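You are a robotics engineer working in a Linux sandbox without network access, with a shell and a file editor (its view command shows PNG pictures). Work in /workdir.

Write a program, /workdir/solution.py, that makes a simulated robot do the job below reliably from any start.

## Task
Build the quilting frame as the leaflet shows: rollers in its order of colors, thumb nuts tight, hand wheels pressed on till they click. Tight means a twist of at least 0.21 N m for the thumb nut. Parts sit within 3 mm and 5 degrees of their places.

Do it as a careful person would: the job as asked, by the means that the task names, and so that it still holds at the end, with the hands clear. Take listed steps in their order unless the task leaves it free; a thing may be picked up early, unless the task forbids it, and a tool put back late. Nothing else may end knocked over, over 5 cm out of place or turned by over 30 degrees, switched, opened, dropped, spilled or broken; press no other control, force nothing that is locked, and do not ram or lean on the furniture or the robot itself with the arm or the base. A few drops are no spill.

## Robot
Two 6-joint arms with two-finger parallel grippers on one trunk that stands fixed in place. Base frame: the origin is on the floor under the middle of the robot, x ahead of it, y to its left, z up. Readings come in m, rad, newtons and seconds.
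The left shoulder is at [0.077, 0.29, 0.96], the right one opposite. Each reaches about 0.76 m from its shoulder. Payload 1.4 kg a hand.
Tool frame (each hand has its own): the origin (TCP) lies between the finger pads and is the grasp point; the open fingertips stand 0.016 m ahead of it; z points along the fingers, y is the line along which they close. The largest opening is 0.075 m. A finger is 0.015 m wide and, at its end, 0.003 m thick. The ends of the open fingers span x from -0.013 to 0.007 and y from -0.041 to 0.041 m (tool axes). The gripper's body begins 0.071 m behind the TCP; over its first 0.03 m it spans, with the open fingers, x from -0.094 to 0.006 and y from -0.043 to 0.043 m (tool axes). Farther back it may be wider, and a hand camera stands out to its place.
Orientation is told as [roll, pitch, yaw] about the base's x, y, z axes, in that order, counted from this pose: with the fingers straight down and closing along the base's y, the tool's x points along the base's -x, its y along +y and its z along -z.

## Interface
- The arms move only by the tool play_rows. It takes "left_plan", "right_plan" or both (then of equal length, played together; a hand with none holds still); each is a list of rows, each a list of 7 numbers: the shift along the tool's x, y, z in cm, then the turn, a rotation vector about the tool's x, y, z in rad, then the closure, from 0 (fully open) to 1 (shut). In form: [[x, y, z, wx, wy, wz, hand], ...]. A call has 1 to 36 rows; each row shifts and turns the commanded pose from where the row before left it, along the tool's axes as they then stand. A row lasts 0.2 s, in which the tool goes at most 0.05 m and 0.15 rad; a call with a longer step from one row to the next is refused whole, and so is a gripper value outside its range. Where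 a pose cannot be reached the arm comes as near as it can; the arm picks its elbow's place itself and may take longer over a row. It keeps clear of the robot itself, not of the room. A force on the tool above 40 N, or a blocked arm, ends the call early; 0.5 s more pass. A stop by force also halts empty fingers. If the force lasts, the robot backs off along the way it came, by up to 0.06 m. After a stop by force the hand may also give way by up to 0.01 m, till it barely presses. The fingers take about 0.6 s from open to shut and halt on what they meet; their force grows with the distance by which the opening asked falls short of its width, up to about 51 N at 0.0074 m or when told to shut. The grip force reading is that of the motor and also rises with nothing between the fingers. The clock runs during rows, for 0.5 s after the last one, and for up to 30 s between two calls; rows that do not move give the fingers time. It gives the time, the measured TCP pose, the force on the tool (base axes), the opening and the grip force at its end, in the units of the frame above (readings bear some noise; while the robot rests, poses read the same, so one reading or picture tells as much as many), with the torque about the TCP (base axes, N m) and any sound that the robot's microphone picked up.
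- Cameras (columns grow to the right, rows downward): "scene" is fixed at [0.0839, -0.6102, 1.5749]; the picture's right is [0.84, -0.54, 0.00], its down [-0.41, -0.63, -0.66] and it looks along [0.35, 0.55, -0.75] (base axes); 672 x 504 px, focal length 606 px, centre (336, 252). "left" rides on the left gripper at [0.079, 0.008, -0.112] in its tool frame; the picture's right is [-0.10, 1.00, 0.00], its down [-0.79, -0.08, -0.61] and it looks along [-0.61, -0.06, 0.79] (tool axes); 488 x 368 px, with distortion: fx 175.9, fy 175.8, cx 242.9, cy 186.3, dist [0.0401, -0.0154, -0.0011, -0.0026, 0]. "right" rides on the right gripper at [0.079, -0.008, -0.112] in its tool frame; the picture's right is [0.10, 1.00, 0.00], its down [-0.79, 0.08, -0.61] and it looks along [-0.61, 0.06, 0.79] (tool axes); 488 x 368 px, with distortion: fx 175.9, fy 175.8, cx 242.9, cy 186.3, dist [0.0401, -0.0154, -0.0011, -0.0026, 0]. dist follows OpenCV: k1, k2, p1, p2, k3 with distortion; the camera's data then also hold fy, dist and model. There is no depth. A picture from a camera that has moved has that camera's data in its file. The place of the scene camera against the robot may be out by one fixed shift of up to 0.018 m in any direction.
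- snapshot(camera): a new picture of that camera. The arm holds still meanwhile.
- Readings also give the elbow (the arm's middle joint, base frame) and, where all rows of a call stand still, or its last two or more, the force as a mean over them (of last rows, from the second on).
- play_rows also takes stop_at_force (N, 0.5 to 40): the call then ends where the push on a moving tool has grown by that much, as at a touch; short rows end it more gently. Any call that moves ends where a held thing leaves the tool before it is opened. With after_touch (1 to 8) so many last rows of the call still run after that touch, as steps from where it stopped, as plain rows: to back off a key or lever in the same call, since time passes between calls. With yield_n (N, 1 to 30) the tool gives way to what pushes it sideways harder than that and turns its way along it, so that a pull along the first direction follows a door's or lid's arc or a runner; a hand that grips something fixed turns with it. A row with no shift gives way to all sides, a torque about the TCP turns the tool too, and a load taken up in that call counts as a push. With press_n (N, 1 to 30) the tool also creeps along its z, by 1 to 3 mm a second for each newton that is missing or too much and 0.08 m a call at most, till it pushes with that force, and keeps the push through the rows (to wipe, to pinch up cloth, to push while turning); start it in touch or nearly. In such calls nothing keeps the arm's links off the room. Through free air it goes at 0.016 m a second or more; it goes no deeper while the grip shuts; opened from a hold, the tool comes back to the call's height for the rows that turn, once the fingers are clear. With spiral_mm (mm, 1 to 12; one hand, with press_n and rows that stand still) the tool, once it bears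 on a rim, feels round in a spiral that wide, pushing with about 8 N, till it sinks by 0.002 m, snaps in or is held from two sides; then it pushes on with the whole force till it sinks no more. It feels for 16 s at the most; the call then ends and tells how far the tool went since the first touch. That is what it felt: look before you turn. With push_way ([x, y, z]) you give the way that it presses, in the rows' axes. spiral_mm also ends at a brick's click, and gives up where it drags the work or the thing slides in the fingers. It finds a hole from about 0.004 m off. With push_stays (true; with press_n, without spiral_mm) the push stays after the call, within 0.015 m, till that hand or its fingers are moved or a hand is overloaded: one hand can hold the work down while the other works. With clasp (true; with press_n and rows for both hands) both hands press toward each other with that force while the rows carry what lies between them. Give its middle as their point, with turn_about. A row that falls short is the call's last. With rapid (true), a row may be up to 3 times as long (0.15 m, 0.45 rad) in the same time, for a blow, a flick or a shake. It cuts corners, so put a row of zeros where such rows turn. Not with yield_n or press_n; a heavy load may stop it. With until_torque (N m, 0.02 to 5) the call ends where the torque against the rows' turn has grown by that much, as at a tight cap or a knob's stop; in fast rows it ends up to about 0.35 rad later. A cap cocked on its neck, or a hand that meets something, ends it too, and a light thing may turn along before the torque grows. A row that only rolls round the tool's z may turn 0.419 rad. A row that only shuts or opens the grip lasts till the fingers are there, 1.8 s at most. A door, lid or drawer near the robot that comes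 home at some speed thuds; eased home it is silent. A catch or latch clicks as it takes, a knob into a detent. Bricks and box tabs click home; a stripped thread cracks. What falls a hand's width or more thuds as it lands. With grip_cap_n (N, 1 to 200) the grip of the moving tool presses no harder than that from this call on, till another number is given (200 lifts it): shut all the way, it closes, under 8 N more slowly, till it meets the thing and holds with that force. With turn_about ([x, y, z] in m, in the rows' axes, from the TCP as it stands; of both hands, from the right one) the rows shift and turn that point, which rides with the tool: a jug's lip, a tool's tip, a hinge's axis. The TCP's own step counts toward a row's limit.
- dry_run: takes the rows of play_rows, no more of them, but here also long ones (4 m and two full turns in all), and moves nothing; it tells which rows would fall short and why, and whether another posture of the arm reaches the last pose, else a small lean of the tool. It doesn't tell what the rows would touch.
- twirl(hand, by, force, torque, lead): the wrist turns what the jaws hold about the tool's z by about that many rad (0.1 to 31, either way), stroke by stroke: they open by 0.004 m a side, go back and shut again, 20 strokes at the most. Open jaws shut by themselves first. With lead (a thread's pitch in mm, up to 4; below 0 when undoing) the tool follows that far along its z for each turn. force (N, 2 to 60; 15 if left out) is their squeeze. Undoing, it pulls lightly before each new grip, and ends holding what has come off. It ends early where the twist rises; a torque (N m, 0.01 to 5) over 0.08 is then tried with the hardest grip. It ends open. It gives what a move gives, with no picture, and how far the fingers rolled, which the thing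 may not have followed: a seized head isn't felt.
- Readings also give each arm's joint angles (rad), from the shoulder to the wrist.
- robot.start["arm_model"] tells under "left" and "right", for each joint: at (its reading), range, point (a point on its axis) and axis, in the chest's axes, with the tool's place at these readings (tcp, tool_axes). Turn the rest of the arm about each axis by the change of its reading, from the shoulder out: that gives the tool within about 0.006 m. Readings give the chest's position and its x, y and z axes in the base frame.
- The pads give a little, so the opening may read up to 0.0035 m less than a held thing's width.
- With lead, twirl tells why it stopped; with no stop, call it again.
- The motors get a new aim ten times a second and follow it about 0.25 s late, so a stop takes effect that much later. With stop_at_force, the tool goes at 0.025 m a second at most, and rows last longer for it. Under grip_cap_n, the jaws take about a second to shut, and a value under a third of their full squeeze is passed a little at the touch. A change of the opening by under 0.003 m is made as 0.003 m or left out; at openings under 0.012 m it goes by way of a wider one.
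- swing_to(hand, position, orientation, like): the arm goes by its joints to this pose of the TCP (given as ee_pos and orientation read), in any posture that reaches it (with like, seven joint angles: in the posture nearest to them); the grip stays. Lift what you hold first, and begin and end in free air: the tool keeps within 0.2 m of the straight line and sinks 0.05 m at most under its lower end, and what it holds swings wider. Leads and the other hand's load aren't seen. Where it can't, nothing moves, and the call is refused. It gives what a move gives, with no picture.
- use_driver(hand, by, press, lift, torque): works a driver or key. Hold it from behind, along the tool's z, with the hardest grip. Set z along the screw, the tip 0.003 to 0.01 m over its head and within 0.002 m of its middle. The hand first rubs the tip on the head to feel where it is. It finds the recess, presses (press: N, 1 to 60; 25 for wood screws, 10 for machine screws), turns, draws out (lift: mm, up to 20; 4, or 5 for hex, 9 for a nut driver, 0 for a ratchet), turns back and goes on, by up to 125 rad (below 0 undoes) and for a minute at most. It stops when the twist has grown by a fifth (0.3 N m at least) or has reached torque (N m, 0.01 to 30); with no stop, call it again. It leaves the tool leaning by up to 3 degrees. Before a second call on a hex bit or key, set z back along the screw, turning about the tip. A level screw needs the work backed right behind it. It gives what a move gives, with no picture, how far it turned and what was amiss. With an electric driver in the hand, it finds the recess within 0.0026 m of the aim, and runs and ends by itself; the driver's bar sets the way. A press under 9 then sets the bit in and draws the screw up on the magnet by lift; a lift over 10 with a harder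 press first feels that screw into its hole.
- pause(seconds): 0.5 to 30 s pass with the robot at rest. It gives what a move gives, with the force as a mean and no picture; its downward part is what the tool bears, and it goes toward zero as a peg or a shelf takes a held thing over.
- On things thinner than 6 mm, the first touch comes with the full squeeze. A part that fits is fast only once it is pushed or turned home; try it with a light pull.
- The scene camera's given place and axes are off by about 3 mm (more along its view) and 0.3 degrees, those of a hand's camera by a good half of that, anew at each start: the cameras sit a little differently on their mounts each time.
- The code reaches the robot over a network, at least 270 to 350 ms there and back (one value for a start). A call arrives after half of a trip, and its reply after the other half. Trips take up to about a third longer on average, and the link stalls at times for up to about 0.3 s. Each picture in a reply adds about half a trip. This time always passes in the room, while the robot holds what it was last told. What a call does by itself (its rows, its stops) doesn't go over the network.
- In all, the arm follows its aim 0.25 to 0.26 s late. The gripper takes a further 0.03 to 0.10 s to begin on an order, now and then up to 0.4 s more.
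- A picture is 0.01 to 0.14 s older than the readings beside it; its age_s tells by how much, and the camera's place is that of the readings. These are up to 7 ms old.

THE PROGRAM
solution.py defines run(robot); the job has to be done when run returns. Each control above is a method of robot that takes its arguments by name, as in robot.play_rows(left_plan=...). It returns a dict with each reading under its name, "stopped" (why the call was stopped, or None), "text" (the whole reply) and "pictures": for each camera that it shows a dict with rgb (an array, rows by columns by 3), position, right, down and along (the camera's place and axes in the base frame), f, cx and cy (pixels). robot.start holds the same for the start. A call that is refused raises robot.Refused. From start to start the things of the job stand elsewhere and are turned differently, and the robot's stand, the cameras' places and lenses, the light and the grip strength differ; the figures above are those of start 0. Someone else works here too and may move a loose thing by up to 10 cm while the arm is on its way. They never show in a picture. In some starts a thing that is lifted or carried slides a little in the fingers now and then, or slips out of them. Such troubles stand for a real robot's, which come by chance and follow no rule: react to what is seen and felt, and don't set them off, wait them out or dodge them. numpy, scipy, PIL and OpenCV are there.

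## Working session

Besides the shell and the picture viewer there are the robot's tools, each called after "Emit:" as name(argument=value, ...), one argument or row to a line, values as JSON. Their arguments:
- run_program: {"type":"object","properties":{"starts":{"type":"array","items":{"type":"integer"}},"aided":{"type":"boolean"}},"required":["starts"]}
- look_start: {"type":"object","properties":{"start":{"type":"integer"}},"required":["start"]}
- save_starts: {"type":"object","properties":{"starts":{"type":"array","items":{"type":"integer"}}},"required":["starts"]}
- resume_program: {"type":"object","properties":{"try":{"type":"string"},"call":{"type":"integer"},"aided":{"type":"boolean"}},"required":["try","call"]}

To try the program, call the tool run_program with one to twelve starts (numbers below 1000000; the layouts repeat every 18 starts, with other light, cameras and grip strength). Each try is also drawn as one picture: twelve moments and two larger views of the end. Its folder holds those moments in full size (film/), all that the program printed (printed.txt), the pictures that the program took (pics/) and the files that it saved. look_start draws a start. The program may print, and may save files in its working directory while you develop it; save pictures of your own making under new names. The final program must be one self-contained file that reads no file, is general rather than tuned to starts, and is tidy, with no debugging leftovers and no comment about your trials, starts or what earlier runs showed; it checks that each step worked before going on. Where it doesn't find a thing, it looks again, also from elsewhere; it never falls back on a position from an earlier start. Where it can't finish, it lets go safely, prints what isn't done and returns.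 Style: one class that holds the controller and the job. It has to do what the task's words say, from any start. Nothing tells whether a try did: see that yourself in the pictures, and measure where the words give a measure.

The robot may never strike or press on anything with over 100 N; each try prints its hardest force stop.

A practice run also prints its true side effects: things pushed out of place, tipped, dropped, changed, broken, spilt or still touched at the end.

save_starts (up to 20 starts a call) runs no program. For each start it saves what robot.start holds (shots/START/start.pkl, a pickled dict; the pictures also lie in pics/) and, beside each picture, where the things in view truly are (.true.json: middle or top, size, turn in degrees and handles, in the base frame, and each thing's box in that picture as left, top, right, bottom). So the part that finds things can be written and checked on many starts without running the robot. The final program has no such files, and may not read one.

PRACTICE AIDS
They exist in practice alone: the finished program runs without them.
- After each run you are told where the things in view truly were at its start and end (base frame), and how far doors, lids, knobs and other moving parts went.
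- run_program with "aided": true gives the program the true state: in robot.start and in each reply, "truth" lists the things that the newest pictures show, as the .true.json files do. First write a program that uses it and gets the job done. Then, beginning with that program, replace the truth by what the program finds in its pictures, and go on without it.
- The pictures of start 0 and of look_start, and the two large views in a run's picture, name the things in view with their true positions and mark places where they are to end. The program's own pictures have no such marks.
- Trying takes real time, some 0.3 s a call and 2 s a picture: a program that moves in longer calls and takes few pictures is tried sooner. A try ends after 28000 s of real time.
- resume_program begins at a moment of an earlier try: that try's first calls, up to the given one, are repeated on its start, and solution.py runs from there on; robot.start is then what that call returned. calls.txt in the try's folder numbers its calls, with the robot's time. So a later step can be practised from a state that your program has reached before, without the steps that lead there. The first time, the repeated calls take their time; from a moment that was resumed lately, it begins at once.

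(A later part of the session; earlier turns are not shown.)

```bash
cd /workdir && cat src/h_handling.py src/i_job.py
```

```text
    # ------------------------------------------------------------ choosing grasps

    def judge(self, arm, tools, rise, opening=0, bodies=None):
        """The merit, up to 1, of tool poses that are reached from the rise; a level push should spare the wrist."""
        angles, above = (self.angles_for(arm, poses) for poses in (tools, shift(*rise) @ tools))
        headroom = (apply(tools, HAND_CORNERS)[..., Z].min(-1) - TABLE) / 0.007
        offsets = apply(tools, [(0, 0, 0), HAND])[..., :2] - self.parking(self.other(arm))[:2, 3]
        apart = (norm(offsets) - (0.135, 0.15)).min(-1) / 0.05
        merit = np.min([comfort(arm, angles), comfort(arm, above), headroom, apart], 0).clip(max=1)
        good = merit > 0.15
        if bodies and good.any():
            free = room(arm.root.T, posture(arm.root.T, tools[good]), np.broadcast_to(opening, good.shape)[good], bodies)
            merit[good] = np.minimum(merit[good], free / 0.7)
        strain = levers(arm.root.T, angles, tools[..., :3, 3], unit(np.array(rise)) * (1, 1, 0))[..., 3:]
        askew = tools[..., :3, Y] @ unit(np.array(rise))
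        return merit - 0.02 * (angles[..., 4] ** 2 + angles[..., 5] ** 2) - 4 * np.abs(strain).max(-1) - 0.2 * askew ** 2

    def rate(self, arm, kind, T, rise=HOVER * UP, spare=GRASP_GAP, bodies=None, tables=GRASPS):
        """The merit of each grasp on each twin of a thing at this pose; under a washer, the fingers must miss its rib."""
        table = tables[kind]
        tools = T @ TWINS[kind] @ table.pose[:, None]
        merit = self.judge(arm, tools, rise, jaws_for(table, spare)[:, None], bodies and bodies + [(T, SHAPES[kind])])
        if bodies and kind == "washer" and T[2, 3] < TABLE + 2 * RIB_TOP:
            merit = np.minimum(merit, self.judge(arm, tools, rise, table.width[:, None], bodies))
        return merit

    def plan_carry(self, kind, start, goal, rise, bodies, arms, free=False, tables=GRASPS):
        """The arm and grasp that best take a thing from one pose to another, where there may be nothing in the way."""
        plans = []
        for arm in arms:
            taking = self.rate(arm, kind, start, bodies=bodies, tables=tables)
            if taking.max() > 0.15:
                giving = self.rate(arm, kind, goal, rise, RELEASE_GAP, None if free else bodies, tables)
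                merit = np.minimum(taking.max(1), giving.max(1))
                i = np.argmax(merit - tables[kind].cost + 0.2 * (taking.max(1) + giving.max(1)) - (merit < 0.15))
                plans.append(Bag(arm=arm, merit=merit[i], grasp=tables[kind][i],
                                 start=TWINS[kind][taking[i].argmax()], goal=TWINS[kind][giving[i].argmax()]))
        return max(plans, key=lambda plan: plan.merit - 25 * plan.grasp.sink, default=Bag(merit=-1))

    def free_places(self, thing, drops):
        """Pairs of poses, clear of all else, in which the thing could be let go and come to rest, and a toll for each."""
        kind, bodies, places = thing.kind, self.obstacles([thing]), []
        lifted = [(shift(0, 0, 0.03) @ T, solids) for T, solids in bodies]
        for rolls in [(0, 0)] + drops:
            drop, rest = (resting(SHAPES[kind], roll) for roll in rolls)
            yaws = [0] if kind in ROUND and not rolls[0] else np.arange(0, 360, 45) * DEG
            for x, y, yaw in itertools.product((0.045, 0.09, 0.14, 0.2), np.arange(-0.36, 0.37, 0.06), yaws):
                T = self.table.T @ shift(self.table.near + x, y, 0) @ turn(Z, yaw)
                points = apply(T @ rest, SKINS[kind][::3])
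                on_table = apply(inv(self.table.T), points)[:, 0].min() > self.table.near + 0.015
                if on_table and clearance(points + 0.03 * UP, lifted).min() > 0.022:
                    places.append((T @ drop, T @ rest, 0.1 * (rolls[0] != rolls[1] or kind in ("washer", *COLORS))))
        if kind == "washer":
            taken = [self.pose(other)[:3, 3] for other in self.loose(kind) if other is not thing]
            ribs = [strip.T @ T for strip in self.all_of("strip") if not strip.lost for T in HOLDERS[kind][2]]
            places += [(T, T, 0) for T in ribs if all(norm(T[:3, 3] - point) > 0.035 for point in taken)]
        places.append((thing.origin, thing.origin, 0 if self.could_rest(kind, thing.origin, [thing]) else 9))
        return map(np.array, zip(*places))

    def plan_stopover(self, thing, goal, rise):
        """The first move of the best way to the goal over the table: for a new grasp, the other hand or to set it upright.

        The places are first rated as if nothing stood near them, and in full only as they come to look best.
        """
        kind, bodies, start = thing.kind, self.obstacles([thing]), self.pose(thing)
        fallen = kind in DROPS and start[2, 2] < 0.9
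        tables = ALL_GRASPS if fallen else GRASPS
        drops, rests, tolls = self.free_places(thing, DROPS[kind] if fallen else [])

        def merits(T, *more, bodies=None):
            return np.array([self.rate(arm, kind, T, *more, bodies=bodies, tables=tables).max(1) - 0.5 * tables[kind].cost
                             for arm in self.arms.values()], np.float32)

        def shared(a, b):
            return np.minimum(a, b).max((-1, -2))

        leaving, arriving = merits(start, bodies=bodies), merits(goal, rise, RELEASE_GAP, bodies=bodies)
        arriving[:, len(GRASPS[kind]):] = -1
        giving, taking = np.array([merits(T) for T in drops]), np.array([merits(T) for T in rests])
        hops, checked = np.array([shared(row, giving) for row in taking]), set()
        while True:
            first, value, choices = shared(leaving, giving) - tolls, shared(taking, arriving), []
            for _ in range(3):
                onward = 0.8 * np.minimum(hops - tolls, value)
                choices.append(np.where(onward.max(1) > value, onward.argmax(1), np.arange(len(value))))
                value = np.maximum(value, onward.max(1))
            merit = np.minimum(first, value)
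            way = [np.argmax(merit + 0.1 * (first + value) - 0.1 * norm((rests - start)[:, :3, 3]) - (merit < 0.1))]
            for choice in choices[::-1]:
                way.append(choice[way[-1]])
            if checked.issuperset(way) or merit[way[0]] < 0.1:
                plan = self.plan_carry(kind, start, drops[way[0]], HOVER * UP, bodies, self.arms.values(), tables=tables)
                return Bag(thing=thing, plan=plan, drop=drops[way[0]], rest=rests[way[0]], merit=min(merit[way[0]], plan.merit))
            for i in set(way) - checked:
                giving[i], taking[i] = merits(drops[i], HOVER * UP, RELEASE_GAP, bodies=bodies), merits(rests[i], bodies=bodies)
                hops[i], hops[:, i] = shared(taking[i], giving), shared(taking, giving[i])
                checked.add(i)

    # ------------------------------------------------------------ taking and setting down

    def sight(self, arm, thing):
        """Makes sure that the thing still lies where the hand is about to take it."""
        before = self.pose(thing)
        self.loosen(thing, spread(2.5, 1.5) * RESTING * (thing.seat is None))
        self.look(arm)
        if thing.shown > 5 and thing.match < 0.3 and thing.seat is None:
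            thing.lost = True
            raise Trouble(f"the {thing.kind} is no longer in its place")
        if norm(gap(self.pose(thing), before)[:3]) > 0.008 and thing.seat is None:
            raise Trouble(f"the {thing.kind} has moved")

    def reach_for(self, thing, plan, hover=HOVER):
        """Brings the open fingers round the thing as planned."""
        arm, way = plan.arm, along_pads(self.pose(thing) @ plan.start @ plan.grasp.pose, UP)

        def target(height):
            return shift(*way * height / way[Z]) @ self.pose(thing) @ plan.start @ plan.grasp.pose

        arm.grasp = plan.grasp
        self.travel(arm, target(hover), jaws_for(plan.grasp, GRASP_GAP))
        self.sight(arm, thing)
        top = apply(self.pose(thing), SKINS[thing.kind])[:, 2].max()
        above = max(top + 0.004 - apply(target(0), FINGER_SKINS[1][:, :3])[:, 2].min(), 0.006)
        arm.way_out = hover * way
        self.glide(arm, target(above + 0.008))
        self.steer(arm, target(above))
        self.sight(arm, thing)
        for height in (0.5 * above, -plan.grasp.sink):
            self.steer(arm, target(height))
        if gap(self.pose(arm.tool), target(0))[Z] > 0.006:
            raise Trouble(f"the fingers do not get down beside the {thing.kind}")

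    @staticmethod
    def grips(arm):
        return abs(arm.opening - arm.grasp.width + 0.0015) < 0.003

    def take(self, thing, plan):
        """Grips the thing as planned and lifts it, off the studs or its journal if it is on the frame."""
        arm = plan.arm
        self.park(self.other(arm))
        self.reach_for(thing, plan)
        if thing.parent is None:
            thing.origin = thing.T
        self.set_jaws([(arm, 0)])
        if not self.grips(arm):
            self.loosen(thing, ROUGH[thing.kind] * RESTING)
            raise Trouble(f"the fingers shut to {arm.opening:.4f} m on the {thing.kind}")
        arm.way_out = max(HOVER, (STUD_TOP + 0.02 - thing.T[2, 3]) * (thing.parent is self.base)) * UP
        if thing.kind == "wheel" and self.seat_near(thing, 0.02):
            arm.way_out = self.pose(self.base)[:3, :3] @ RIGHT * 0.04
        held = inv(self.pose(arm.tool)) @ self.pose(thing) @ plan.start
        self.attach(thing, arm.tool, spread((0.8, 0.2, 0.8), 1), self.pose(arm.tool) @ self.squared(held, plan.grasp.pose))
        arm.held, thing.seat = thing, None
        self.withdraw([arm])
        self.look_at_held(arm)

    @staticmethod
    def squared(held, grasp):
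        """A thing's pose in the tool's frame once the pads have left it only its offset along them from the grasp."""
        offset = held @ grasp
        return shift(*offset[:3, 3] * (1, 0, 1)) @ turn(Y, np.arctan2(offset[0, 2], offset[2, 2])) @ inv(grasp)

    def look_at_held(self, arm, slide=1, far=False):
        """Looks at what the hand holds, allowing that it has slid along the pads: a little, or even far if that fits better."""
        thing = arm.held
        if not self.grips(arm):
            raise Trouble(f"the {thing.kind} has slipped from the fingers")
        views = [self.snap(arm)] + ([self.snap()] if far and thing.kind not in ROUND else [])
        near, wide = slide * spread((1, 0.05, 1), (0.1, 1.5, 0.1)), spread((5, 0.3, 5), (0.3, 6, 0.3))
        (poses, cov), trials = self.remember(), []
        for sigma, order in [(near, views)] + [(wide, views), (wide, views[::-1])] * far:
            self.restore(poses, cov.copy())
            self.loosen(thing, sigma)
            merit = 0
            for view in order:
                self.study(view)
                merit += (thing.match - 0.5) * thing.shown + (sigma is near) * (2 + 0.04 * thing.shown)
            trials.append((merit, self.remember()))
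        self.restore(*max(trials, key=lambda trial: trial[0])[1])
        if far: self.say("HELD", thing.kind, [(round(m, 1), (gap(st[0][self.nodes.index(thing) if 0 else [n is thing for n in self.nodes].index(True)], poses[[n is thing for n in self.nodes].index(True)]) * U).round(1)) for m, st in trials])  # DEV
        return self.study(views[0]) if far else views[0]

    def tool_for(self, arm, T):
        """The tool's pose that brings what it holds to T."""
        return T @ inv(arm.held.T)

    def release(self, arm, parent=None, T=None):
        thing = arm.held
        self.attach(thing, parent, spread(1.5, 1.5) * RESTING, T)
        arm.held, arm.way_out = None, 0.05 * along_pads(self.pose(arm.tool), arm.way_out)
        self.set_jaws([(arm, jaws_for(arm.grasp, RELEASE_GAP))])
        self.withdraw([arm])

    def set_down(self, arm, drop, rest):
        """Lets what the hand holds go on the table in the one pose, and sees it come to rest in the other."""
        thing = arm.held
        self.travel(arm, shift(0, 0, 0.03) @ self.tool_for(arm, drop))
        self.look_at_held(arm, far=True)
        arm.way_out = HOVER * UP
        for height in (0.012, 0.004, -0.001):
            self.steer(arm, shift(0, 0, height) @ self.tool_for(arm, drop))
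        self.release(arm, None, shift(*gap(self.pose(thing), drop)[:2], 0) @ rest)
        self.sight(arm, thing)

    # ------------------------------------------------------------ parts that no hand can take

    def handiness(self, thing, T):
        """How well the better hand could take the thing at this pose."""
        bodies, cost = self.obstacles([thing]), ALL_GRASPS[thing.kind].cost
        return max(np.max(self.rate(arm, thing.kind, T, bodies=bodies, tables=ALL_GRASPS).max(1) - 0.5 * cost)
                   for arm in self.arms.values())

    def plan_drag(self, thing):
        """The best way to drag a thing over the table with the fingertips on its top, a little behind its middle."""
        T, bodies, plans = self.pose(thing), self.obstacles([thing]), []
        points = apply(T, SKINS[thing.kind])
        top = np.r_[(points.min(0) + points.max(0))[:2] / 2, points[:, 2].max()]
        lifted = [(shift(0, 0, 0.03) @ B, solids) for B, solids in bodies]
        least = min(0.005, clearance(points + 0.03 * UP, lifted).min() - MM)
        hands = np.array([pointing((0, 0, 0), 0, tilt * DEG) @ turn(Z, roll * DEG) @ shift(0, 0, -FINGERTIP)
                          for tilt in range(0, 80, 5) for roll in (-90, 0, 90)])
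        hands[:, :3, 3] -= [tips[tips[:, 2] < tips[:, 2].min() + MM].mean(0) for tips in apply(hands, TIP_CORNERS)]
        for angle, length in itertools.product(np.arange(0, 360, 30) * DEG, (0.035, 0.07)):
            move = length * turn(Z, angle)[:3, X]
            path = np.vstack([points + part * move for part in np.linspace(0.1, 1, 7)])
            ahead, aside, _ = apply(inv(self.table.T), [top, top + move]).T
            inside = ahead[1] > self.table.near + 0.04 and abs(aside[1]) < max(0.38, abs(aside[0]))
            if not inside or clearance(path + 0.03 * UP, lifted).min() < least:
                continue
            gain = self.handiness(thing, shift(*move) @ T)
            for arm in self.arms.values():
                swing = np.arctan2(*(top - arm.foot[:3, 3])[1::-1])
                tools = shift(*top - 0.005 * unit(move)) @ turn(Z, swing) @ hands
                merit = np.minimum(self.judge(arm, shift(0, 0, 0.004) @ tools, LOW_HOVER * UP, 0, self.obstacles()),
                                   self.judge(arm, shift(*move) @ tools, LOW_HOVER * UP, 0, bodies))
                plans.append(Bag(arm=arm, tool=inv(T) @ tools[merit.argmax()], move=move,
                                 merit=min(gain, 3 * merit.max()) + 0.1 * merit.max()))
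        return max(plans, key=lambda plan: plan.merit, default=Bag(merit=-1))

    def drag(self, thing):
        """Drags a thing to where it is handier, if there is such a place; tells whether it did."""
        plan = self.plan_drag(thing)
        if thing.parent or plan.merit < max(self.handiness(thing, self.pose(thing)), 0.1) + 0.15:
            return False
        arm = plan.arm
        self.park(self.other(arm))
        self.travel(arm, shift(0, 0, LOW_HOVER) @ self.pose(thing) @ plan.tool, 0)
        arm.way_out = LOW_HOVER * UP
        self.sight(arm, thing)
        start = self.pose(thing) @ plan.tool
        for height in (0.015, 0.005, 0):
            self.steer(arm, shift(0, 0, height) @ start)
        ahead = arm.bias + self.strain(arm, self.pose(thing)[:3, 3], -4 * UP)
        self.play([(arm, [self.angles_for(arm, start) + ahead])], pace=0.004, still=2)
        touch = self.pose(arm.tool)
        self.play([(arm, self.angles_for(arm, between(start, shift(*plan.move) @ start, 12)) + ahead)], pace=0.006, still=2)
        moved = gap(self.pose(arm.tool), touch)[:2]
        self.attach(thing, None, ROUGH[thing.kind] * RESTING, shift(*moved, 0) @ self.pose(thing))
        self.relax([arm])
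        self.withdraw([arm])
        self.sight(arm, thing)
        return True

    # ------------------------------------------------------------ the survey

    def search_for(self, kind, views):
        """Looks in the pictures for the lost things of a kind, in their holder if they have one."""
        lost = [thing for thing in self.all_of(kind) if thing.lost]
        holder, extent, places = HOLDERS.get(kind, (None, None, ()))
        holders = [thing.T for thing in self.all_of(holder) if not thing.lost]
        if lost and kind == "cradle":
            self.find_cradle(lost[0], views)
        elif lost and holders:
            self.find(lost, views, [(RESTS[kind][0], (holders[0], extent))], [holders[0] @ T for T in places])
        elif lost and kind != "washer":
            self.find(lost, views, [(RESTS[kind][0], None)])

    def survey(self):
        """Finds the table and all that is on it, and learns the robot's errors on the way."""
        for group in INVENTORY:
            for kind, count in group.items():
                for _ in range(count):
                    self.add_thing(kind, np.eye(4), SLACK)
        (self.base,), (leaflet,) = self.all_of("base"), self.all_of("leaflet")
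        views = [self.snap()]
        self.find_table(views)
        for yaws in ((-20, 15, -20, 20, -15, 10), (20, -20, 20, -15, 25, -20, 30), (0, -40, 40, -40, 0)):
            views += self.sweep(np.array(yaws) * DEG)
            for group in INVENTORY:
                for kind in group:
                    self.search_for(kind, views)
                self.calibrate(views)
            self.find_table(views)
            if not any(thing.lost for thing in self.things):
                break
        if self.base.lost or leaflet.lost:
            raise Trouble("the base or the leaflet is not to be found")
        self.home = self.pose(self.base)
        sheet = inv(self.table.T) @ leaflet.T @ shift(-0.004, 0, 0) @ turn(Y, LEAFLET_LEAN)
        self.table.fence[-1] = box((0, 0.1), both(LEAFLET_WIDTH / 2 + 0.01), (0, LEAFLET_LENGTH + 0.01), "unknown", sheet)
        self.table.backdrop.append(self.table.fence[-1])
        leaflet.lost = True
        self.stages = make_stages(self.read_leaflet(leaflet.T, views))

    def read_leaflet(self, T, views):
        """The rollers' colors, from the tape on, as the leaflet's view from above shows them against its paper."""
        sheet, readings = T @ turn(Y, LEAFLET_LEAN - 90 * DEG), []
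        for _ in range(4):
            for view, offset in itertools.product(views, np.arange(-8, 9, 2) * MM):
                pixels = plane_pixels(view, sheet, STRIPES + offset, STRIPE_MIDDLE + np.arange(-16, 80, 2) * MM)
                tones = cv2.remap(view.tone, pixels, None, cv2.INTER_LINEAR)
                inks = np.median(tones[:, :17], 1) - np.median(tones[:, 34:], (0, 1))
                readings += [(norm(inks - [INKS[color] for color in order]).max(), order)
                             for order in itertools.permutations(COLORS)]
            self.say("LEAFLET", sorted(readings)[0], min(r for r in readings if r[1] != min(readings)[1]))  # DEV
            if min(readings)[0] < 0.25:
                return min(readings)[1]
            views = [self.study(self.view_of(apply(T, (-0.05, STRIPE_MIDDLE, 0)), distance=0.25))]
        raise Trouble("the leaflet cannot be read")

    # ------------------------------------------------------------ drawing the frame into reach

    def loose(self, kind):
        return [thing for thing in self.all_of(kind) if not thing.lost and thing.seat is None]

    def frame_parts(self):
        return [thing for thing in self.things if thing is self.base or thing.parent is self.base]

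    def stands(self):
        """The poses to which the frame can slide without touching anything or leaving the table."""
        now = self.pose(self.base)
        rim = skin(SHAPES["base"][:1], 0.012)
        rim = rim[np.any(np.abs(rim[:, :2]) > (0.11, 0.122), 1)] + (0, 0, 0.01)
        bodies = [(shift(0, 0, 0.01) @ T, solids) for T, solids in self.obstacles(self.frame_parts())]
        least = min(0.012, clearance(apply(now, rim), bodies).min() - MM)
        middle = apply(inv(self.table.T), self.home[:3, 3])
        for x, y, yaw in itertools.product(np.arange(-0.09, 0.01, 0.015), (0.02, 0, -0.02, -0.04, -0.07, -0.1),
                                           (26, 18, 9, 0, -9, -18, -24)):
            T = self.table.T @ shift(*(middle + (x, y, 0))) @ turn(Z, yaw * DEG)
            points = apply(between(now, T, 7), rim)
            inside = apply(inv(self.table.T), points[-1])[:, 0].min() > self.table.near
            if inside and clearance(points.reshape(-1, 3), bodies).min() > least:
                yield T

    def takings(self, fittings, without=()):
        """For each loose part that these fittings need, the merit of each arm's grasps on it."""
        return [(t.kind, np.array([self.rate(arm, t.kind, self.pose(t), bodies=self.obstacles([t, *without])).max(1)
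                                   for arm in self.arms.values()]))
                for kind in dict.fromkeys(fitting.kind for fitting in fittings) for t in self.loose(kind)]

    def ease(self, fittings, stand, takings, bodies=None):
        """How easily the fittings get their parts, each the handiest one left, with the frame at this stand."""
        merits, takings = [], list(takings)
        for f in fittings:
            goal, rise = stand @ f.goal, stand[:3, :3] @ f.rise
            giving = [self.rate(arm, f.kind, goal, rise, RELEASE_GAP, bodies).max(1) for arm in self.arms.values()]
            ways = [np.max(np.minimum(np.maximum(taking, 0.4 * (kind == "wheel")), giving) - 0.5 * GRASPS[kind].cost)
                    if kind == f.kind else -9 for kind, taking in takings]
            merits.append(max(ways + [-1]))
            if merits[-1] > -1:
                takings.pop(np.argmax(ways))
            if f.kind == "nut":
                turning = 2 * self.plan_strokes(stand @ f.seat, bodies).merit
                merits[-1] = turning if f.thing else min(3 * merits[-1], turning)
            bodies = bodies and bodies + [(stand @ f.seat, SHAPES[f.kind])]
        return (2 * min(merits) + np.mean(merits)) / 3

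    def best_stand(self, fittings, favored):
        """Where the frame should stand for these fittings; the likeliest stands are rated again with all that is near."""
        takings, now, best = self.takings(fittings, self.frame_parts()), self.base.T, (-9, favored)
        tolls = [(0, favored)] + [(0.1 + norm(gap(T, favored) * (1, 1, 1, 0, 0, 0.2)), T) for T in self.stands()]
        hopes = [(self.ease(fittings, T, takings) - toll, toll, T) for toll, T in tolls]
        for hope, toll, T in sorted(hopes, key=lambda option: -option[0])[:60]:
            if hope > best[0] + 0.02:
                self.base.T = T
                merit = self.ease(fittings, T, self.takings(fittings), self.obstacles()) - toll
                best = max(best, (merit, T), key=lambda option: option[0])
        self.base.T = now
        self.options = [best]  # DEV
        return best[1]

    def slide_frame(self, goal):
        """Takes the frame by its sides and slides it to the goal; the soft arms are led on by what they lag."""
        now, plans = self.pose(self.base), []
        if norm(gap(goal, now) * (1, 1, 1, 0, 0, 0.15)) < 0.015:
            return
        for arm, side in zip(self.arms.values(), (1, -1)):
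            part = max((t for t in self.all_of("cheek", "rail") if t.seat is not None and side * t.T[1, 3] > 0),
                       key=lambda t: t.T[2, 3])
            plan = self.plan_carry(part.kind, now @ part.T, goal @ part.T, HOVER * UP, self.obstacles([part]), [arm], True)
            if plan.merit < 0.2:
                return
            plans.append((part, plan))
        arms = [plan.arm for _, plan in plans]
        for part, plan in plans:
            self.reach_for(part, plan)
        self.set_jaws([(arm, 0) for arm in arms])
        start = now = self.pose(self.base)
        holds = [inv(now) @ self.pose(arm.tool) for arm in arms]
        aim = goal
        for _ in range(2):
            way = between(start, aim, int(norm(gap(aim, start) * (1, 1, 1, 0, 0, 0.15)) / 0.008) + 1)
            if not self.play([(arm, self.angles_for(arm, way @ hold)) for arm, hold in zip(arms, holds)], 0.012, 2):
                break
            lag = np.mean([gap(goal, self.pose(arm.tool) @ inv(hold)) for arm, hold in zip(arms, holds)], 0)
            start, aim = aim, nudge(aim, 0.8 * lag * (1, 1, 0, 0, 0, 1))
        self.relax(arms)
        moved = np.mean([gap(self.pose(arm.tool) @ inv(hold), now) for arm, hold in zip(arms, holds)], 0)
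        self.attach(self.base, None, spread(3, 1.5) * RESTING, nudge(now, moved * (1, 1, 0, 0, 0, 1)))
        self.set_jaws([(arm, 0.02 + 2 * GRASP_GAP) for arm in arms])
        self.withdraw(arms)
        for arm in arms:
            self.look(arm)
```

```bash
cd /workdir && cat src/j_fit.py
```

```text
    # ------------------------------------------------------------ fitting parts

    def fetch(self, fitting):
        """Takes the handiest part for the fitting, by way of the table if no grasp serves both there and here."""
        for _ in range(6):
            base, things = self.pose(self.base), self.loose(fitting.kind)
            things = [thing for thing in things if thing.parent is self.base] or things
            goal, rise = base @ fitting.goal, base[:3, :3] @ fitting.rise
            if not things:
                raise Trouble(f"no {fitting.kind} is to be found")
            plans = [self.plan_carry(t.kind, self.pose(t), goal, rise, self.obstacles([t]), self.arms.values())
                     for t in things]
            plan, thing = max(zip(plans, things), key=lambda pair: pair[0].merit)
            if plan.merit < 0.3:
                stop = max((self.plan_stopover(t, goal, rise) for t in things), key=lambda stop: stop.merit)
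                if stop.merit > (plan.merit + 0.1 if plan.merit > 0.15 else 0.1):
                    self.take(stop.thing, stop.plan)
                    self.set_down(stop.plan.arm, stop.drop @ stop.plan.goal, stop.rest @ stop.plan.goal)
                    continue
            if plan.merit > 0.15:
                self.take(thing, plan)
                return plan
            if not any(self.drag(t) for t in things):
                break
        raise Trouble(f"the {fitting.kind} lies where no hand can take it")

    def seat_near(self, thing, within):
        """The open fitting, if any, whose part would sit within this distance of the thing, and that part's pose."""
        reach = 0.8 * SIZES[thing.kind] * (thing.kind not in ROUND)
        probes = [(-reach, 0, 0), (reach, 0, 0), (0, 0, 0.015 * (thing.kind not in COLORS))]
        actual = apply(inv(self.pose(self.base)) @ self.pose(thing), probes)
        for fitting in itertools.chain(*self.stages):
            for rest in fitting.rest @ TWINS[fitting.kind]:
                if fitting.kind == thing.kind and not fitting.thing and norm(apply(rest, probes) - actual).max() < within:
                    return fitting, rest
        return None

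    def out_of_seat(self, thing, fitting, pose):
        """How far the farther end of a part stands back from this pose on its way in."""
        ends = np.outer((-1, 1), (SIZES[thing.kind] * 0.8 * (SIZES[thing.kind] > 0.05), 0, 0))
        actual = inv(self.pose(self.base)) @ self.pose(thing)
        return np.max((apply(actual, ends) - apply(pose, ends)) @ fitting.way)

    def check_frame(self, view):
        """Makes sure that the picture shows the frame where it is believed to be."""
        for sigma in (spread(8, 3), None):
            parts = [part for part in self.frame_parts() if not part.lost]
            if sum((part.match - 0.3) * part.shown for part in parts) > -6:
                return
            if sigma is not None:
                self.loosen(self.base, sigma * RESTING)
                self.study(view)
        self.base.lost = True
        raise Trouble("the frame is no longer in its place")

    def feel_in(self, arm, way):
        """Lets the held part feel its way onto a stud or a journal whose tip it bears on."""
        push = self.reading(arm)[:3, :3].T @ -way
        self.note(self.robot.play_rows(**{arm.name + "_plan": [[0] * 6 + [1]] * 3}, press_n=4, spiral_mm=6,
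                                       push_way=push.tolist()))
        arm.command, arm.trips, arm.bias = self.reading(arm), 0, np.zeros(6)
        self.look_at_held(arm)

    def follows(self, thing, fitting, pose):
        """Whether the held part has come as far as this pose on its way in, and not gone by beside it."""
        offset = gap(inv(self.pose(self.base)) @ self.pose(thing), pose)[:3]
        beside = thing.kind in ROUND and norm(np.cross(offset, fitting.way)) > 0.005
        return not beside and self.out_of_seat(thing, fitting, pose) < (0.003 if thing.kind == "wheel" else 0.0055)

    def insert(self, arm, fitting, twin):
        """Lines the held part up and leads it along its steps; where it catches, feels for the way in or aims anew."""
        thing, miss = arm.held, np.eye(4)

        def target(pose):
            return self.tool_for(arm, self.pose(self.base) @ miss @ pose @ twin)

        self.travel(arm, target(fitting.approach[0]))
        for attempt in range(1, 5):
            self.check_frame(self.look_at_held(arm, 1.5, far=True))
            way = self.pose(self.base)[:3, :3] @ fitting.way
            arm.way_out = way * (fitting.entry + 0.035)
            for pose in fitting.approach[1:]:
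                self.steer(arm, target(pose), learning=0.4)
            self.look_at_held(arm, 0.3)
            self.steer(arm, target(fitting.steps[0]), learning=0.4)
            for _ in range(4):
                self.steer(arm, target(fitting.steps[1]), learning=0.4)
                if norm(np.cross(gap(self.pose(arm.tool), target(fitting.steps[1]))[:3], way)) < 0.6 * MM:
                    break
            for i, pose in enumerate(fitting.steps[2:], 2):
                self.steer(arm, target(pose))
                if i in (4, len(fitting.steps) - 1):
                    self.look_at_held(arm, 0.5)
                if not self.follows(thing, fitting, pose @ twin):
                    break
            else:
                return
            print(f"The {thing.kind} catches on its way in.")
            if thing.kind in ("nut", "wheel"):
                self.feel_in(arm, way)
                if self.follows(thing, fitting, fitting.steps[-1] @ twin):
                    return
            self.glide(arm, target(fitting.approach[0]), pace=0.008)
            miss = shift(*np.cross(fitting.way, self.rng.normal(0, 0.5 * attempt * MM, 3)))
        raise Trouble(f"the {thing.kind} does not go in")

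    def close_up(self, fitting):
        """Pushes the cheek under a rail's seat inward, and with it the rollers, whose ends would be in the rail's way."""
        cheek = min(self.all_of("cheek"), key=lambda thing: norm(gap(thing.T, fitting.seat)[:3]))
        T = self.pose(cheek)
        plan = self.plan_carry("cheek", T, T, HOVER * UP, self.obstacles([cheek]), self.arms.values(), free=True)
        if plan.merit < 0.2:
            return
        arm, inward = plan.arm, unit(gap(self.pose(self.base), T)[:3] * (1, 1, 0))
        self.park(self.other(arm))
        self.reach_for(cheek, plan)
        self.set_jaws([(arm, 0)])
        push = self.strain(arm, self.pose(arm.tool)[:3, 3], 4.5 * inward)
        self.play([(arm, [arm.angles + push])], pace=0.004, still=2)
        self.relax([arm])
        self.set_jaws([(arm, jaws_for(plan.grasp, GRASP_GAP))])
        self.withdraw([arm])
        self.loosen(self.base, spread(2, 0.7) * RESTING)
        self.check_frame(self.look(arm))

    def put(self, fitting):
        """Fetches a part, puts it in its place and checks that it sits there."""
        if fitting.kind == "rail":
            self.close_up(fitting)
        plan = self.fetch(fitting)
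        arm, thing = plan.arm, plan.arm.held
        if fitting.kind == "wheel":
            self.press_wheel(arm, fitting, plan.goal)
        else:
            self.insert(arm, fitting, plan.goal)
        self.release(arm, self.base, self.pose(self.base) @ fitting.rest @ plan.goal)
        self.confirm(arm, thing, fitting, fitting.rest @ plan.goal)

    def confirm(self, arm, thing, fitting, rest):
        """Makes sure that the part sits in its place, by a second look from elsewhere if the first leaves doubt."""
        for attempt in range(3):
            self.attach(thing, self.base, spread(1.5, 1.5), self.pose(self.base) @ rest)
            view = self.snap(arm) if arm and not attempt else self.view_of(self.pose(thing)[:3, 3], distance=0.22)
            there = self.painted(self.study(view), thing) + thing.match > 0.8
            self.seated = self.out_of_seat(thing, fitting, rest), thing.match, thing.shown, self.painted(view, thing)  # DEV
            if there and self.out_of_seat(thing, fitting, rest) < 0.003:
                self.attach(thing, self.base, spread(0.6, 0.3) * RESTING, self.pose(self.base) @ rest)
                thing.seat, thing.left, fitting.thing = fitting.seat, THREAD, thing
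                return
        thing.lost = not there
        raise Trouble(f"the {thing.kind} does not sit in its place")

    # ------------------------------------------------------------ thumb nuts

    def plan_strokes(self, seat, bodies=None):
        """The arm and grasp that turn a nut best, and the angles at which a stroke begins and ends."""
        plans = []
        for arm in self.arms.values():
            merits = self.rate(arm, "nut", seat, LOW_HOVER * UP, TURNING_GAP, bodies)
            for merit, grasp in zip(merits, GRASPS["nut"]):
                length, first = longest_run(merit > 0.55)
                plans.append(Bag(arm=arm, grasp=grasp, merit=min(length / 18, 1) * (1 - 2 * grasp.cost),
                                 begin=(first + length - 1) * 10 * DEG, end=first * 10 * DEG))
        return max(plans, key=lambda plan: plan.merit)

    def swing(self, nut, plan, first, last, drag=(0, 0, 0), **options):
        """Turns the hand about the nut from one angle to another, and meanwhile shifts it by the drag."""
        count = int(abs(last - first) / 0.13) + 1
        axis = self.pose(self.base) @ shift(*nut.T[:3, 3])
        tools = between(axis, shift(*drag) @ axis, count) @ turn(Z, np.linspace(first, last, count + 1)[1:]) @ plan.grasp.pose
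        self.play([(plan.arm, self.angles_for(plan.arm, tools) + plan.arm.bias)], still=1, **options)

    def stroke(self, nut, plan, drag):
        """Grips the nut, turns it as far as the hand or the nut will go and lets go; gives the angle and if it stalled."""
        arm = plan.arm
        self.set_jaws([(arm, 0)])
        if not self.grips(arm):
            raise Trouble("the fingers miss a nut")
        held = inv(self.pose(arm.tool)) @ self.pose(nut)
        ahead = nut.left - (plan.begin - plan.end) / (2 * np.pi) * PITCH
        self.swing(nut, plan, plan.begin, plan.end, drag - MM * UP, pace=0.04 if ahead > 0.4 * PITCH else 0.01,
                   until_torque=1.7 * TIGHT)
        stalled = "torque" in self.halt
        moved = gap(self.pose(arm.tool) @ held, self.pose(nut))  # DEV
        turned = (0.5 - heading(inv(self.pose(nut)) @ self.pose(arm.tool) @ held)) % (2 * np.pi) - 0.5
        nut.left -= turned / (2 * np.pi) * PITCH
        nut.T[2, 3] = nut.seat[2, 3] + max(nut.left, 0)
        self.loosen(self.base, spread(2, 0.7) * RESTING)
        self.say("  stroke turned %.2f left %.2f" % (turned, nut.left * 1e3), stalled, self.reply[arm.name + "_wrist_torque"], "drag", drag * 1e3, "moved", moved[:3] * 1e3)  # DEV
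        self.set_jaws([(arm, jaws_for(plan.grasp, TURNING_GAP))])
        return turned, stalled

    def tighten(self, nut):
        """Runs the nut down its thread till it twice withstands well over the twist that is asked.

        The loose frame creeps under the strokes, so each is aimed afresh and draws it back toward where it stood.
        """
        plan = self.plan_strokes(self.pose(self.base) @ nut.seat, self.obstacles([nut]))
        if plan.begin - plan.end < 35 * DEG:
            raise Trouble("no hand has room to turn a nut")
        plan.start = turn(Z, plan.begin - heading(nut.T))
        arm, stalls, nut.left = plan.arm, 0, max(nut.left, 0)
        self.park(self.other(arm))
        self.reach_for(nut, plan, LOW_HOVER)
        anchor, pull = self.pose(nut)[:3, 3], np.zeros(3)
        while nut.left > -THREAD:
            crept = (self.pose(nut)[:3, 3] - anchor) * (1, 1, 0)
            pull = np.clip(pull - 0.25 * crept, -0.003, 0.003)
            turned, stalled = self.stroke(nut, plan, np.clip(pull - 0.5 * crept, -0.005, 0.005))
            stalls = stalls + 1 if stalled and turned < 0.7 else int(stalled)
            if stalls == 2:
                break
            self.swing(nut, plan, plan.begin - turned, plan.begin)
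            self.check_frame(self.look(arm))
            start = self.pose(nut) @ plan.start @ plan.grasp.pose
            self.steer(arm, start)
            if norm(gap(self.pose(arm.tool), start)[:3]) > 0.007:
                self.withdraw([arm])
                self.reach_for(nut, plan, LOW_HOVER)
        self.withdraw([arm])
        self.check_frame(self.look(arm))
        if stalls < 2 or nut.left > 2 * PITCH:
            raise Trouble("a nut does not go down its thread")

    # ------------------------------------------------------------ hand wheels

    def back_frame(self, arm, x):
        """Sets the shut fingers against the left side of the frame, across from a wheel; gives where they touch."""
        face = shift(x, STUD_Y + 0.01, CHEEK_TOP + RAIL_HEIGHT / 2) @ turn(X, -90 * DEG)
        poses = (face @ TWINS["wheel"] @ BACKING.pose[:, None]).reshape(-1, 4, 4)
        base = self.pose(self.base)
        merit = self.judge(arm, base @ shift(0, 0.008, 0) @ poses, base[:3, :3] @ RIGHT * -0.03, 0, self.obstacles())
        if merit.max() < 0.15:
            return None
        pose = poses[merit.argmax()]
        self.travel(arm, base @ shift(0, 0.03, 0) @ pose, 0)
        arm.way_out = base[:3, :3] @ RIGHT * -0.03
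        for out in (0.012, 0.003):
            self.check_frame(self.look(arm))
            self.steer(arm, self.pose(self.base) @ shift(0, out, 0) @ pose)
        return pose

    def press_wheel(self, arm, fitting, twin):
        """Presses the held wheel on, harder and harder, while the other hand pushes back as hard."""
        helper, wheel = self.other(arm), arm.held
        self.travel(arm, self.tool_for(arm, self.pose(self.base) @ fitting.approach[0] @ twin))
        backing = self.back_frame(helper, fitting.seat[0, 3])
        self.insert(arm, fitting, twin)
        self.heard = ""
        for force in (8, 15, 21, 27, 32, 36, 40, 43, 46, 49, 52):
            base = self.pose(self.base)
            push = -force * base[:3, :3] @ fitting.way
            goal = self.tool_for(arm, base @ fitting.seat @ twin)
            courses = [(arm, [self.angles_for(arm, goal) + self.strain(arm, self.pose(wheel)[:3, 3], push)])]
            if backing is not None:
                tip = apply(self.pose(helper.tool), (0, 0, FINGERTIP))
                courses.append((helper, [self.angles_for(helper, base @ backing) + self.strain(helper, tip, -push)]))
            going = self.play(courses, pace=0.003, still=2)
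            self.say("press", force, "out %.1f" % (1e3 * self.out_of_seat(wheel, fitting, fitting.seat @ twin)), self.reply["right_ft_force"], self.reply["left_ft_force"], (gap(self.pose(arm.tool), goal) * U).round(1), backing is not None and (gap(self.pose(helper.tool), base @ backing) * U).round(1))  # DEV
            clicked = "snap" in self.heard or "click" in self.heard
            if clicked or not going or norm(gap(self.pose(arm.tool), goal)[:3]) > 0.02:
                break
        self.relax([arm, helper])
        self.loosen(self.base, spread(2, 0.7) * RESTING)
        self.withdraw([helper])
        self.look_at_held(arm)
        if not clicked:
            raise Trouble("the wheel does not click")

    # ------------------------------------------------------------ the whole job

    def lose(self, arm):
        """Takes note that what the hand held has fallen."""
        self.attach(arm.held, None, SLACK)
        arm.held.lost, arm.held = True, None

    def free_hands(self):
        """Gets both hands out of the work and empty; what they still hold goes back on the table."""
        for arm in self.arms.values():
            if arm.held and not self.grips(arm):
                self.lose(arm)
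            if not arm.held and arm.closure == 1:
                self.relax([arm])
                self.set_jaws([(arm, arm.opening + 2 * RELEASE_GAP)])
            self.withdraw([arm])
        for arm in self.arms.values():
            if arm.held:
                self.park(self.other(arm))
                self.put_aside(arm)

    def put_aside(self, arm):
        """Lays what the hand holds on the table nearby, upright if the grasp allows."""
        thing = arm.held
        drops, rests, tolls = self.free_places(thing, DROPS.get(thing.kind, []))
        tolls = tolls + 0.3 * norm((rests - self.pose(thing))[:, :3, 3]) + 0.4 * (rests[:, 2, 2] < 0.9)
        drops, rests = ((poses[:, None] @ TWINS[thing.kind]).reshape(-1, 4, 4) for poses in (drops, rests))
        tools, tolls = self.tool_for(arm, drops), np.repeat(tolls, len(TWINS[thing.kind]))
        likely = np.argsort(tolls - self.judge(arm, tools, HOVER * UP))[:600]
        merit = self.judge(arm, tools[likely], HOVER * UP, jaws_for(arm.grasp, RELEASE_GAP), self.obstacles())
        best = likely[np.argmax(merit - tolls[likely] - (merit < 0.15))]
        if merit.max() < 0.1 or tolls[best] > 5:
            raise Trouble(f"there is no place to put the {thing.kind} down")
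        self.set_down(arm, drops[best], rests[best])

    def find_fallen(self, thing, views):
        """Looks for a part in any way that it may lie on the table or the frame, or on its way into a seat."""
        kind, base = thing.kind, self.pose(self.base)
        rests = [(rest, None) for rest in RESTS[kind]]
        hints = [base @ pose for fitting in itertools.chain(*self.stages) if fitting.kind == kind and not fitting.thing
                 for pose in (fitting.rest, *fitting.steps[4::2])]
        if kind != "base" and not self.base.lost:
            rests += [(shift(0, 0, height) @ rest, (base, (0.125, 0.135)))
                      for height in (BOARD_TOP, CHEEK_TOP, RAIL_TOP) for rest in LIES[kind]]
        self.find([thing], views, rests, hints, RESTING if kind == "base" else 1)

    def find_again(self, thing):
        """Looks for a lost thing, first round the place where it was last and then all over the table."""
        views, last = [], self.pose(thing)[:3, 3]
        for wide in (last[2] < TABLE - 0.01, True, True):
            if wide:
                fresh = self.sweep(self.rng.uniform(-0.5, 0.5, 6))
            else:
                fresh = [self.view_of(np.r_[last[:2], TABLE], yaw) for yaw in (-0.5, 0.5)]
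                for arm in self.arms.values():
                    self.park(arm)
                fresh.append(self.snap())
            views += [self.study(view) for view in fresh]
            for search in (self.find_fallen, self.find_fallen, lambda *_: self.search_for(thing.kind, views)):
                search(thing, views)
                if not thing.lost:
                    views.append(self.study(self.view_of(self.pose(thing)[:3, 3], distance=0.22)))
                    thing.lost = thing.shown > 5 and thing.match < 0.4
                    if not thing.lost:
                        return

    def take_stock(self, thing):
        """Notes if a part that was found again lies on the frame, or has even dropped into its seat."""
        local = inv(self.pose(self.base)) @ self.pose(thing)
        if np.abs(local[:2, 3]).max() < 0.14 and local[2, 3] > BOARD_TOP / 2:
            self.attach(thing, self.base, spread(1, 1))
        seat = self.seat_near(thing, 0.003)
        if seat and thing.kind != "wheel":
            self.confirm(None, thing, *seat)

    def recover(self):
        self.free_hands()
        for thing in self.things:
            if thing.lost and thing.kind in PARTS:
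                self.find_again(thing)
                if not thing.lost and thing is not self.base:
                    self.take_stock(thing)

    def persist(self, action, *arguments, tries=7):
        """Does a step; after a mishap it puts things in order and tries again."""
        for attempt in range(tries):
            try:
                if attempt:
                    self.recover()
                return action(*arguments)
            except Trouble as trouble:
                print(f"Mishap: {trouble}.")
                if attempt == tries - 1:
                    raise

    def arrange(self, stage):
        """Slides the frame to where the stage is easy; the last stage is done at its first place if may be."""
        for thing in self.loose(stage[-1].kind):
            if self.handiness(thing, self.pose(thing)) < 0.3:
                self.drag(thing)
        self.slide_frame(self.best_stand(stage, self.home if stage is self.stages[-1] else self.pose(self.base)))

    def install(self, fitting):
        if fitting.thing is None:
            self.put(fitting)
        if fitting.kind == "nut":
            self.tighten(fitting.thing)
        fitting.done = True

    def clear_hands(self):
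        self.free_hands()
        for arm in self.arms.values():
            self.park(arm)

    def assemble(self):
        if not self.stages:
            self.survey()
        for stage in self.stages:
            if stage is not self.stages[0] and not any(fitting.done for fitting in stage):
                self.persist(self.arrange, stage)
            for fitting in stage:
                if not fitting.done:
                    self.persist(self.install, fitting)

    def build(self):
        """Does the job, leaves the hands clear whatever comes of it, and tells what is not done."""
        for part in (self.assemble, self.clear_hands):
            try:
                if part == self.assemble or self.table:
                    part()
            except (Trouble, self.robot.Refused) as trouble:
                print(f"Giving up: {trouble}.")
        missing = [fitting.kind for stage in self.stages for fitting in stage if not fitting.done]
        if self.stages and not missing:
            print("The quilting frame is built.")
        else:
            print(f"Not done: {', '.join(missing) or 'all of the frame'}.")
```

```bash
cd /workdir && cat dev/harness.py dev/off.py dev/q29.py; cat dev/layouts.txt; cat dev/dall.sh
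```

```text
# ================= dev harness
import pickle, time, json, os, sys
np.set_printoptions(precision=3, suppress=True, linewidth=200, legacy="1.25")
U = np.array([1e3]*3+[180/np.pi]*3)
LOG = open('log.txt', 'w')
def log(*a): print(*a, file=LOG, flush=True)
KIND = {'frame base':'base','side cheek':'cheek','cap rail':'rail','washer':'washer','hand wheel':'wheel','thumb nut':'nut'}
def true_pose(t):
    k = KIND.get(t['name'], t['name'].split()[0]); c = t['centre']
    T = shift(c[0], c[1], t['foot_top_z'][0]) @ turn(Z, (t['yaw']+90)*DEG)
    if k in COLORS: T = shift(*c) @ turn(Z, (t['yaw']+90)*DEG) @ shift(.0065, 0, 0)
    return k, T
class Proxy:
    def __init__(s, r, n=0): s.r = r; s.n = n; s.start = r.start; s.Refused = r.Refused; s.truth = r.start.get('truth'); s.rec = []
    def __getattr__(s, name):
        f = getattr(s.r, name)
        def call(**kw):
            s.n += 1; r = f(**kw)
            if r.get('truth'): s.truth = r['truth']
            s.rec.append((s.n, name, kw, {k: v for k, v in r.items() if k != 'pictures'}))
            extra = {k: v for k, v in r.items() if 'sound' in k or 'heard' in k}
            if r.get('stopped') or extra: log('   !!', s.n, name, r.get('stopped'), extra)
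            return r
        return call
class Dev(Builder):
    save_views = True
    def __getstate__(s): return {k: v for k, v in vars(s).items() if k not in ('robot', 'fetch', 'loose')}
    def say(s, *a): log(f'[{s.robot.n} t={s.reply.get("t",0):.0f} w={time.time()-T0:.0f}]', *a)
    def checkpoint(s, name):
        s.say('CHECKPOINT', name); st = s.__getstate__(); st.pop('views', 0); st['reply'] = {k: v for k, v in s.reply.items() if k != 'pictures'}
        pickle.dump((s.robot.n, st), open(f'ck_{name}.pkl', 'wb'))
    def note(s, r):
        super().note(r)
        if s.robot.rec: s.robot.rec[-1][3]['plant'] = {n: (posture(a.foot, a.command), a.angles, levers(a.foot, a.angles, s.reading(a)[:3,3], np.array(r[n+'_ft_force']), np.array(r[n+'_wrist_torque']))) for n, a in s.arms.items()}
    def find_again(s, t):
        s.checkpoint('lost%d' % s.robot.n); super().find_again(t); s.say('FIND', t.kind, 'lost' if t.lost else (t.T[:3,3], t.T[2,:3]), ['%.2f/%.2f' % (o.match, o.merit) for o in s.offers[:4]]); s.compare(t)
    def close_up(s, f): s.say('CLOSEUP'); super().close_up(f); s.say('CLOSED'); s.compare(s.base)
    def slide_frame(s, T):
        s.say('SLIDE', (T[:2,3], round(heading(T)/DEG)), sorted([round(m, 2) for m, _ in getattr(s, 'options', [])])[-1:]); super().slide_frame(T); s.compare(s.base)
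    def set_down(s, arm, T, R): s.say('SETDOWN', T[:3,3], T[2,:3], R[2,:3]); super().set_down(arm, T, R)
    def drag(s, t):
        s.say('DRAG', t.kind, s.pose(t)[:3,3]); s.checkpoint('drag%d' % s.robot.n); s.compare(t); r = super().drag(t); s.say('DRAGGED', r, s.pose(t)[:3,3]); s.compare(t); return r
    def plan_strokes(s, seat, bodies=None):
        p = super().plan_strokes(seat, bodies)
        if sys._getframe(1).f_code.co_name != 'tighten': return p
        s.say('STROKES', p.arm.name, 'span %.0f tilt %.0f' % ((p.begin-p.end)/DEG, np.arccos(-p.grasp.pose[2,2])/DEG)); return p
    def stroke(s, nut, plan, drag):
        s.compare(s.base); return super().stroke(nut, plan, drag)
    def feel_in(s, arm, way):
        super().feel_in(arm, way); s.say('FEEL', (inv(s.pose(s.base)) @ s.pose(arm.held))[:3,3]*1e3, [v for k, v in s.reply.items() if 'first touch' in k])
    def install(s, f):
        super().install(f); s.checkpoint('k%d' % sum(g.done for st in s.stages for g in st))
    def survey(s):
        super().survey(); s.say('lost', [t.kind for t in s.things if t.lost]); s.checkpoint('survey')
    def put(s, f):
        s.say('PUT', f.kind, f.seat[:3,3]); super().put(f); s.say('SEATED', f.kind, 'out %.1f match %.2f shown %.0f paint %.2f' % (s.seated[0]*1e3, *s.seated[1:])); s.compare(f.thing)
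    def snap(s, arm=None):
        v = super().snap(arm); v.n = s.robot.n; v.truth = s.robot.truth; return v
    def absorb(s, view, *a):
        A = s.pose(view.camera); held = [(a.held, a.held.T) for a in s.arms.values() if a.held]
        super().absorb(view, *a)
        s.say('look', view.n, view.arm.name if view.arm else 'scene', 'jump', gap(view.T, A)*U, ' '.join('%s%.0f/%.0f' % (t.kind[:2], t.match*10, t.shown) for t in s.things if not t.lost and t.shown > 3),
              *['held moved %s' % (gap(t.T, T)*U) for t, T in held])
        if s.save_views:
            k = 2; im = cv2.resize(view.rgb[..., ::-1].astype(np.uint8), None, fx=k, fy=k, interpolation=cv2.INTER_CUBIC)
            for e, r in view.edges:
                for p, x in zip((e.pixels+.5)*k-.5, np.abs(r)):
                    if abs(p).max() < 5000: cv2.circle(im, tuple(np.rint(p*8).astype(int)), 6, (0,255,0) if x < .5 else (0,255,255) if x < 1 else (0,0,255), -1, cv2.LINE_AA, 3)
            cv2.imwrite(f'o{view.n:04d}.jpg', im[::-1, ::-1] if view.arm else im, [1, 88])
    def steer(s, arm, T, **o):
        r = super().steer(arm, T, **o)
        s.say('  steer', arm.name[0], 'err', (gap(s.pose(arm.tool), T)*U).round(1), 'F', s.reply[arm.name+'_ft_force'], 'z %.1f' % ((s.pose(arm.tool)[2,3]-TABLE)*1e3))
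        return r
    def take(s, thing, plan):
        s.say('TAKE', thing.kind, s.pose(thing)[:3,3], plan.arm.name, 'merit %.2f' % plan.merit, plan.grasp.pose[:3,3]*1e3, 'w %.0f tilt %.0f' % (plan.grasp.width*1e3, np.arccos(-(s.pose(thing) @ plan.start @ plan.grasp.pose)[2,2])/DEG))
        super().take(thing, plan); s.compare(thing)
    def release(s, arm, *a):
        t = arm.held; s.compare(t); super().release(arm, *a)
    def set_jaws(s, openings, **o):
        super().set_jaws(openings, **o)
        s.say('  jaws', [(a.name[0], round(w, 4), a.opening, s.reply[a.name+'_gripper_force']) for a, w in openings])
    def compare(s, thing):
        c = [true_pose(t) + (t,) for t in s.robot.truth or []]; c = [x for x in c if x[0] == thing.kind]
        if c:
            P = s.pose(thing); _, T, t = min(c, key=lambda x: norm(x[1][:3,3]-P[:3,3]))
            s.say('  truth', thing.kind, 'belief-true', ((P[:3,3]-T[:3,3])*1e3).round(1), 'yaw %.1f' % (heading(P)/DEG), *[v for k, v in t.items() if k not in ('box','size','name')])
T0 = time.time()
_print = print
def print(*a, **k):
    if 'file' in k: return _print(*a, **k)
    log('PRINT', *a); _print(*a)
def upgrade(b):
    if len(b.stages) != 6: b.stages = make_stages([f.kind for f in b.stages[1]])
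    for st, new in zip(b.stages, make_stages([f.kind for f in b.stages[1]])):
        for f, g in zip(st, new): vars(f).update({k: v for k, v in vars(g).items() if k not in ('thing', 'done')})
    for a in b.arms.values(): vars(a).setdefault('grasp', None)
    for t in b.things: vars(t).setdefault('origin', t.T)
    vars(b).setdefault('halt', '')
def begin(robot, ck=None):
    if ck:
        n, st = pickle.load(open(ck, 'rb')); b = Dev.__new__(Dev); vars(b).update(st); b.robot = Proxy(robot, n)
        for a in b.arms.values(): vars(a).setdefault('trips', 5); vars(a).setdefault('way_out', None); vars(b).setdefault('heard', '')
        vars(b.table).setdefault('backdrop', [box((b.table.near, b.table.near + 0.5), both(1), (-0.03, 0), 'table'), b.table.fence[-1]]); upgrade(b)
        return b
    return Dev(Proxy(robot))
def run(robot):
    import traceback
    def miss(f):
        st = pickle.load(open(f, 'rb'))[1]; s = robot.start
        if 'left_ee_pos' in s: return sum(norm(np.subtract(s[n + '_ee_pos'], st['reply'][n + '_ee_pos'])) for n in ARMS)
        return min([norm((links(a.foot, a.angles)[-1] @ a.mount)[:3, 3] - s['pictures'][n]['position']) for n, a in st['arms'].items() if n in s['pictures']] + [0.002])
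    ck = min(CK, key=miss) if CK else None; log('CK', ck)
    b = begin(robot, ck)
    try: script(b)
    except Exception: log(traceback.format_exc()); print(traceback.format_exc()[-500:])
    finally: pickle.dump(b.robot.rec, open('rec.pkl', 'wb'))
import os,sys,glob
os.chdir('/workdir/v')
src=''.join(open(f).read() for f in sorted(glob.glob('/workdir/src/[a-y]_*.py')))+open('/workdir/dev/harness.py').read()
exec(compile(src,'all','exec'))
os.chdir('/workdir')
def load(ck):
    n,st=pickle.load(open(ck,'rb'));b=Dev.__new__(Dev);vars(b).update(st);b.robot=Bag(n=n,truth=None);upgrade(b);return b
exec(open('/workdir/dev/q26.py').read().split("if __name__")[0])
def tp(self, thing, T, views, free):
    before = self.remember(); self.attach(thing, None, ROUGH[thing.kind] * free, T); good=shown=0; paint=[]
    for view in views:
        with self.as_in(view):
            if view.arm: self.forget_slack(view.arm)
            self.fit(view, [thing], 0.35)
        good += thing.match * thing.shown; shown += thing.shown
    P=thing.T; self.restore(*before); return good/(shown+8),P
for i,(run,n0,n1,kind,p,t) in enumerate(CASES):
    if i in (4,7,11) or len(sys.argv)>1 and str(i) not in sys.argv[1:]: continue
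    b,thing,views=case(run,n0,n1,kind); t0=time.time()
    L=open(f'runs/{run}/log.txt').read(); l=[x for x in L.split('\n') if x.startswith('[%d '%n1) and 'FIND' in x][0]
    import re; v=[np.array(x.split(','),float) for x in re.findall(r'array\(\[(.*?)\]\)',l)]
    mid=v[0][:2]
    b.attach(thing,None,SLACK,shift(*mid,TABLE)); vs=b.richest(views,[thing])[:3]; res=[]
    for rest in LIES[kind]:
        best=(0,)
        for yaw in np.arange(0,360,30 if abs(rest[2,2])<.9 else 360)*DEG:
            T=turn(Z,yaw)@rest; c=apply(T,SKINS[kind]).mean(0); T=shift(*(mid-c[:2]),TABLE)@T
            m,P=tp(b,thing,T,vs,RESTING); best=max(best,(m,round(heading(P)/DEG)))
        res.append('%.0f:%.2f'%(tilt(rest),best[0]))
    _print(i,kind,t and t['tilt'],res,'%.0fs'%(time.time()-t0),flush=True)
028_start54 028_start55 028_start56 028_start57 028_start58 028_start59 028_start60 027_start43 028_start62 027_start45 028_start64 028_start66 024_start13 024_start14 027_start51 027_start52 027_start53
#!/bin/bash
# dall.sh ck... : dry runs on two cores
export OMP_NUM_THREADS=1 OPENBLAS_NUM_THREADS=1; cd /workdir
printf '%s\n' "$@" | xargs -P2 -I{} sh -c 'python3 dev/dry.py runs/{}/ck_survey.pkl > v/dry_{}.txt 2>&1'
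for r in "$@"; do cut -c1-420 v/dry_$r.txt; done
```

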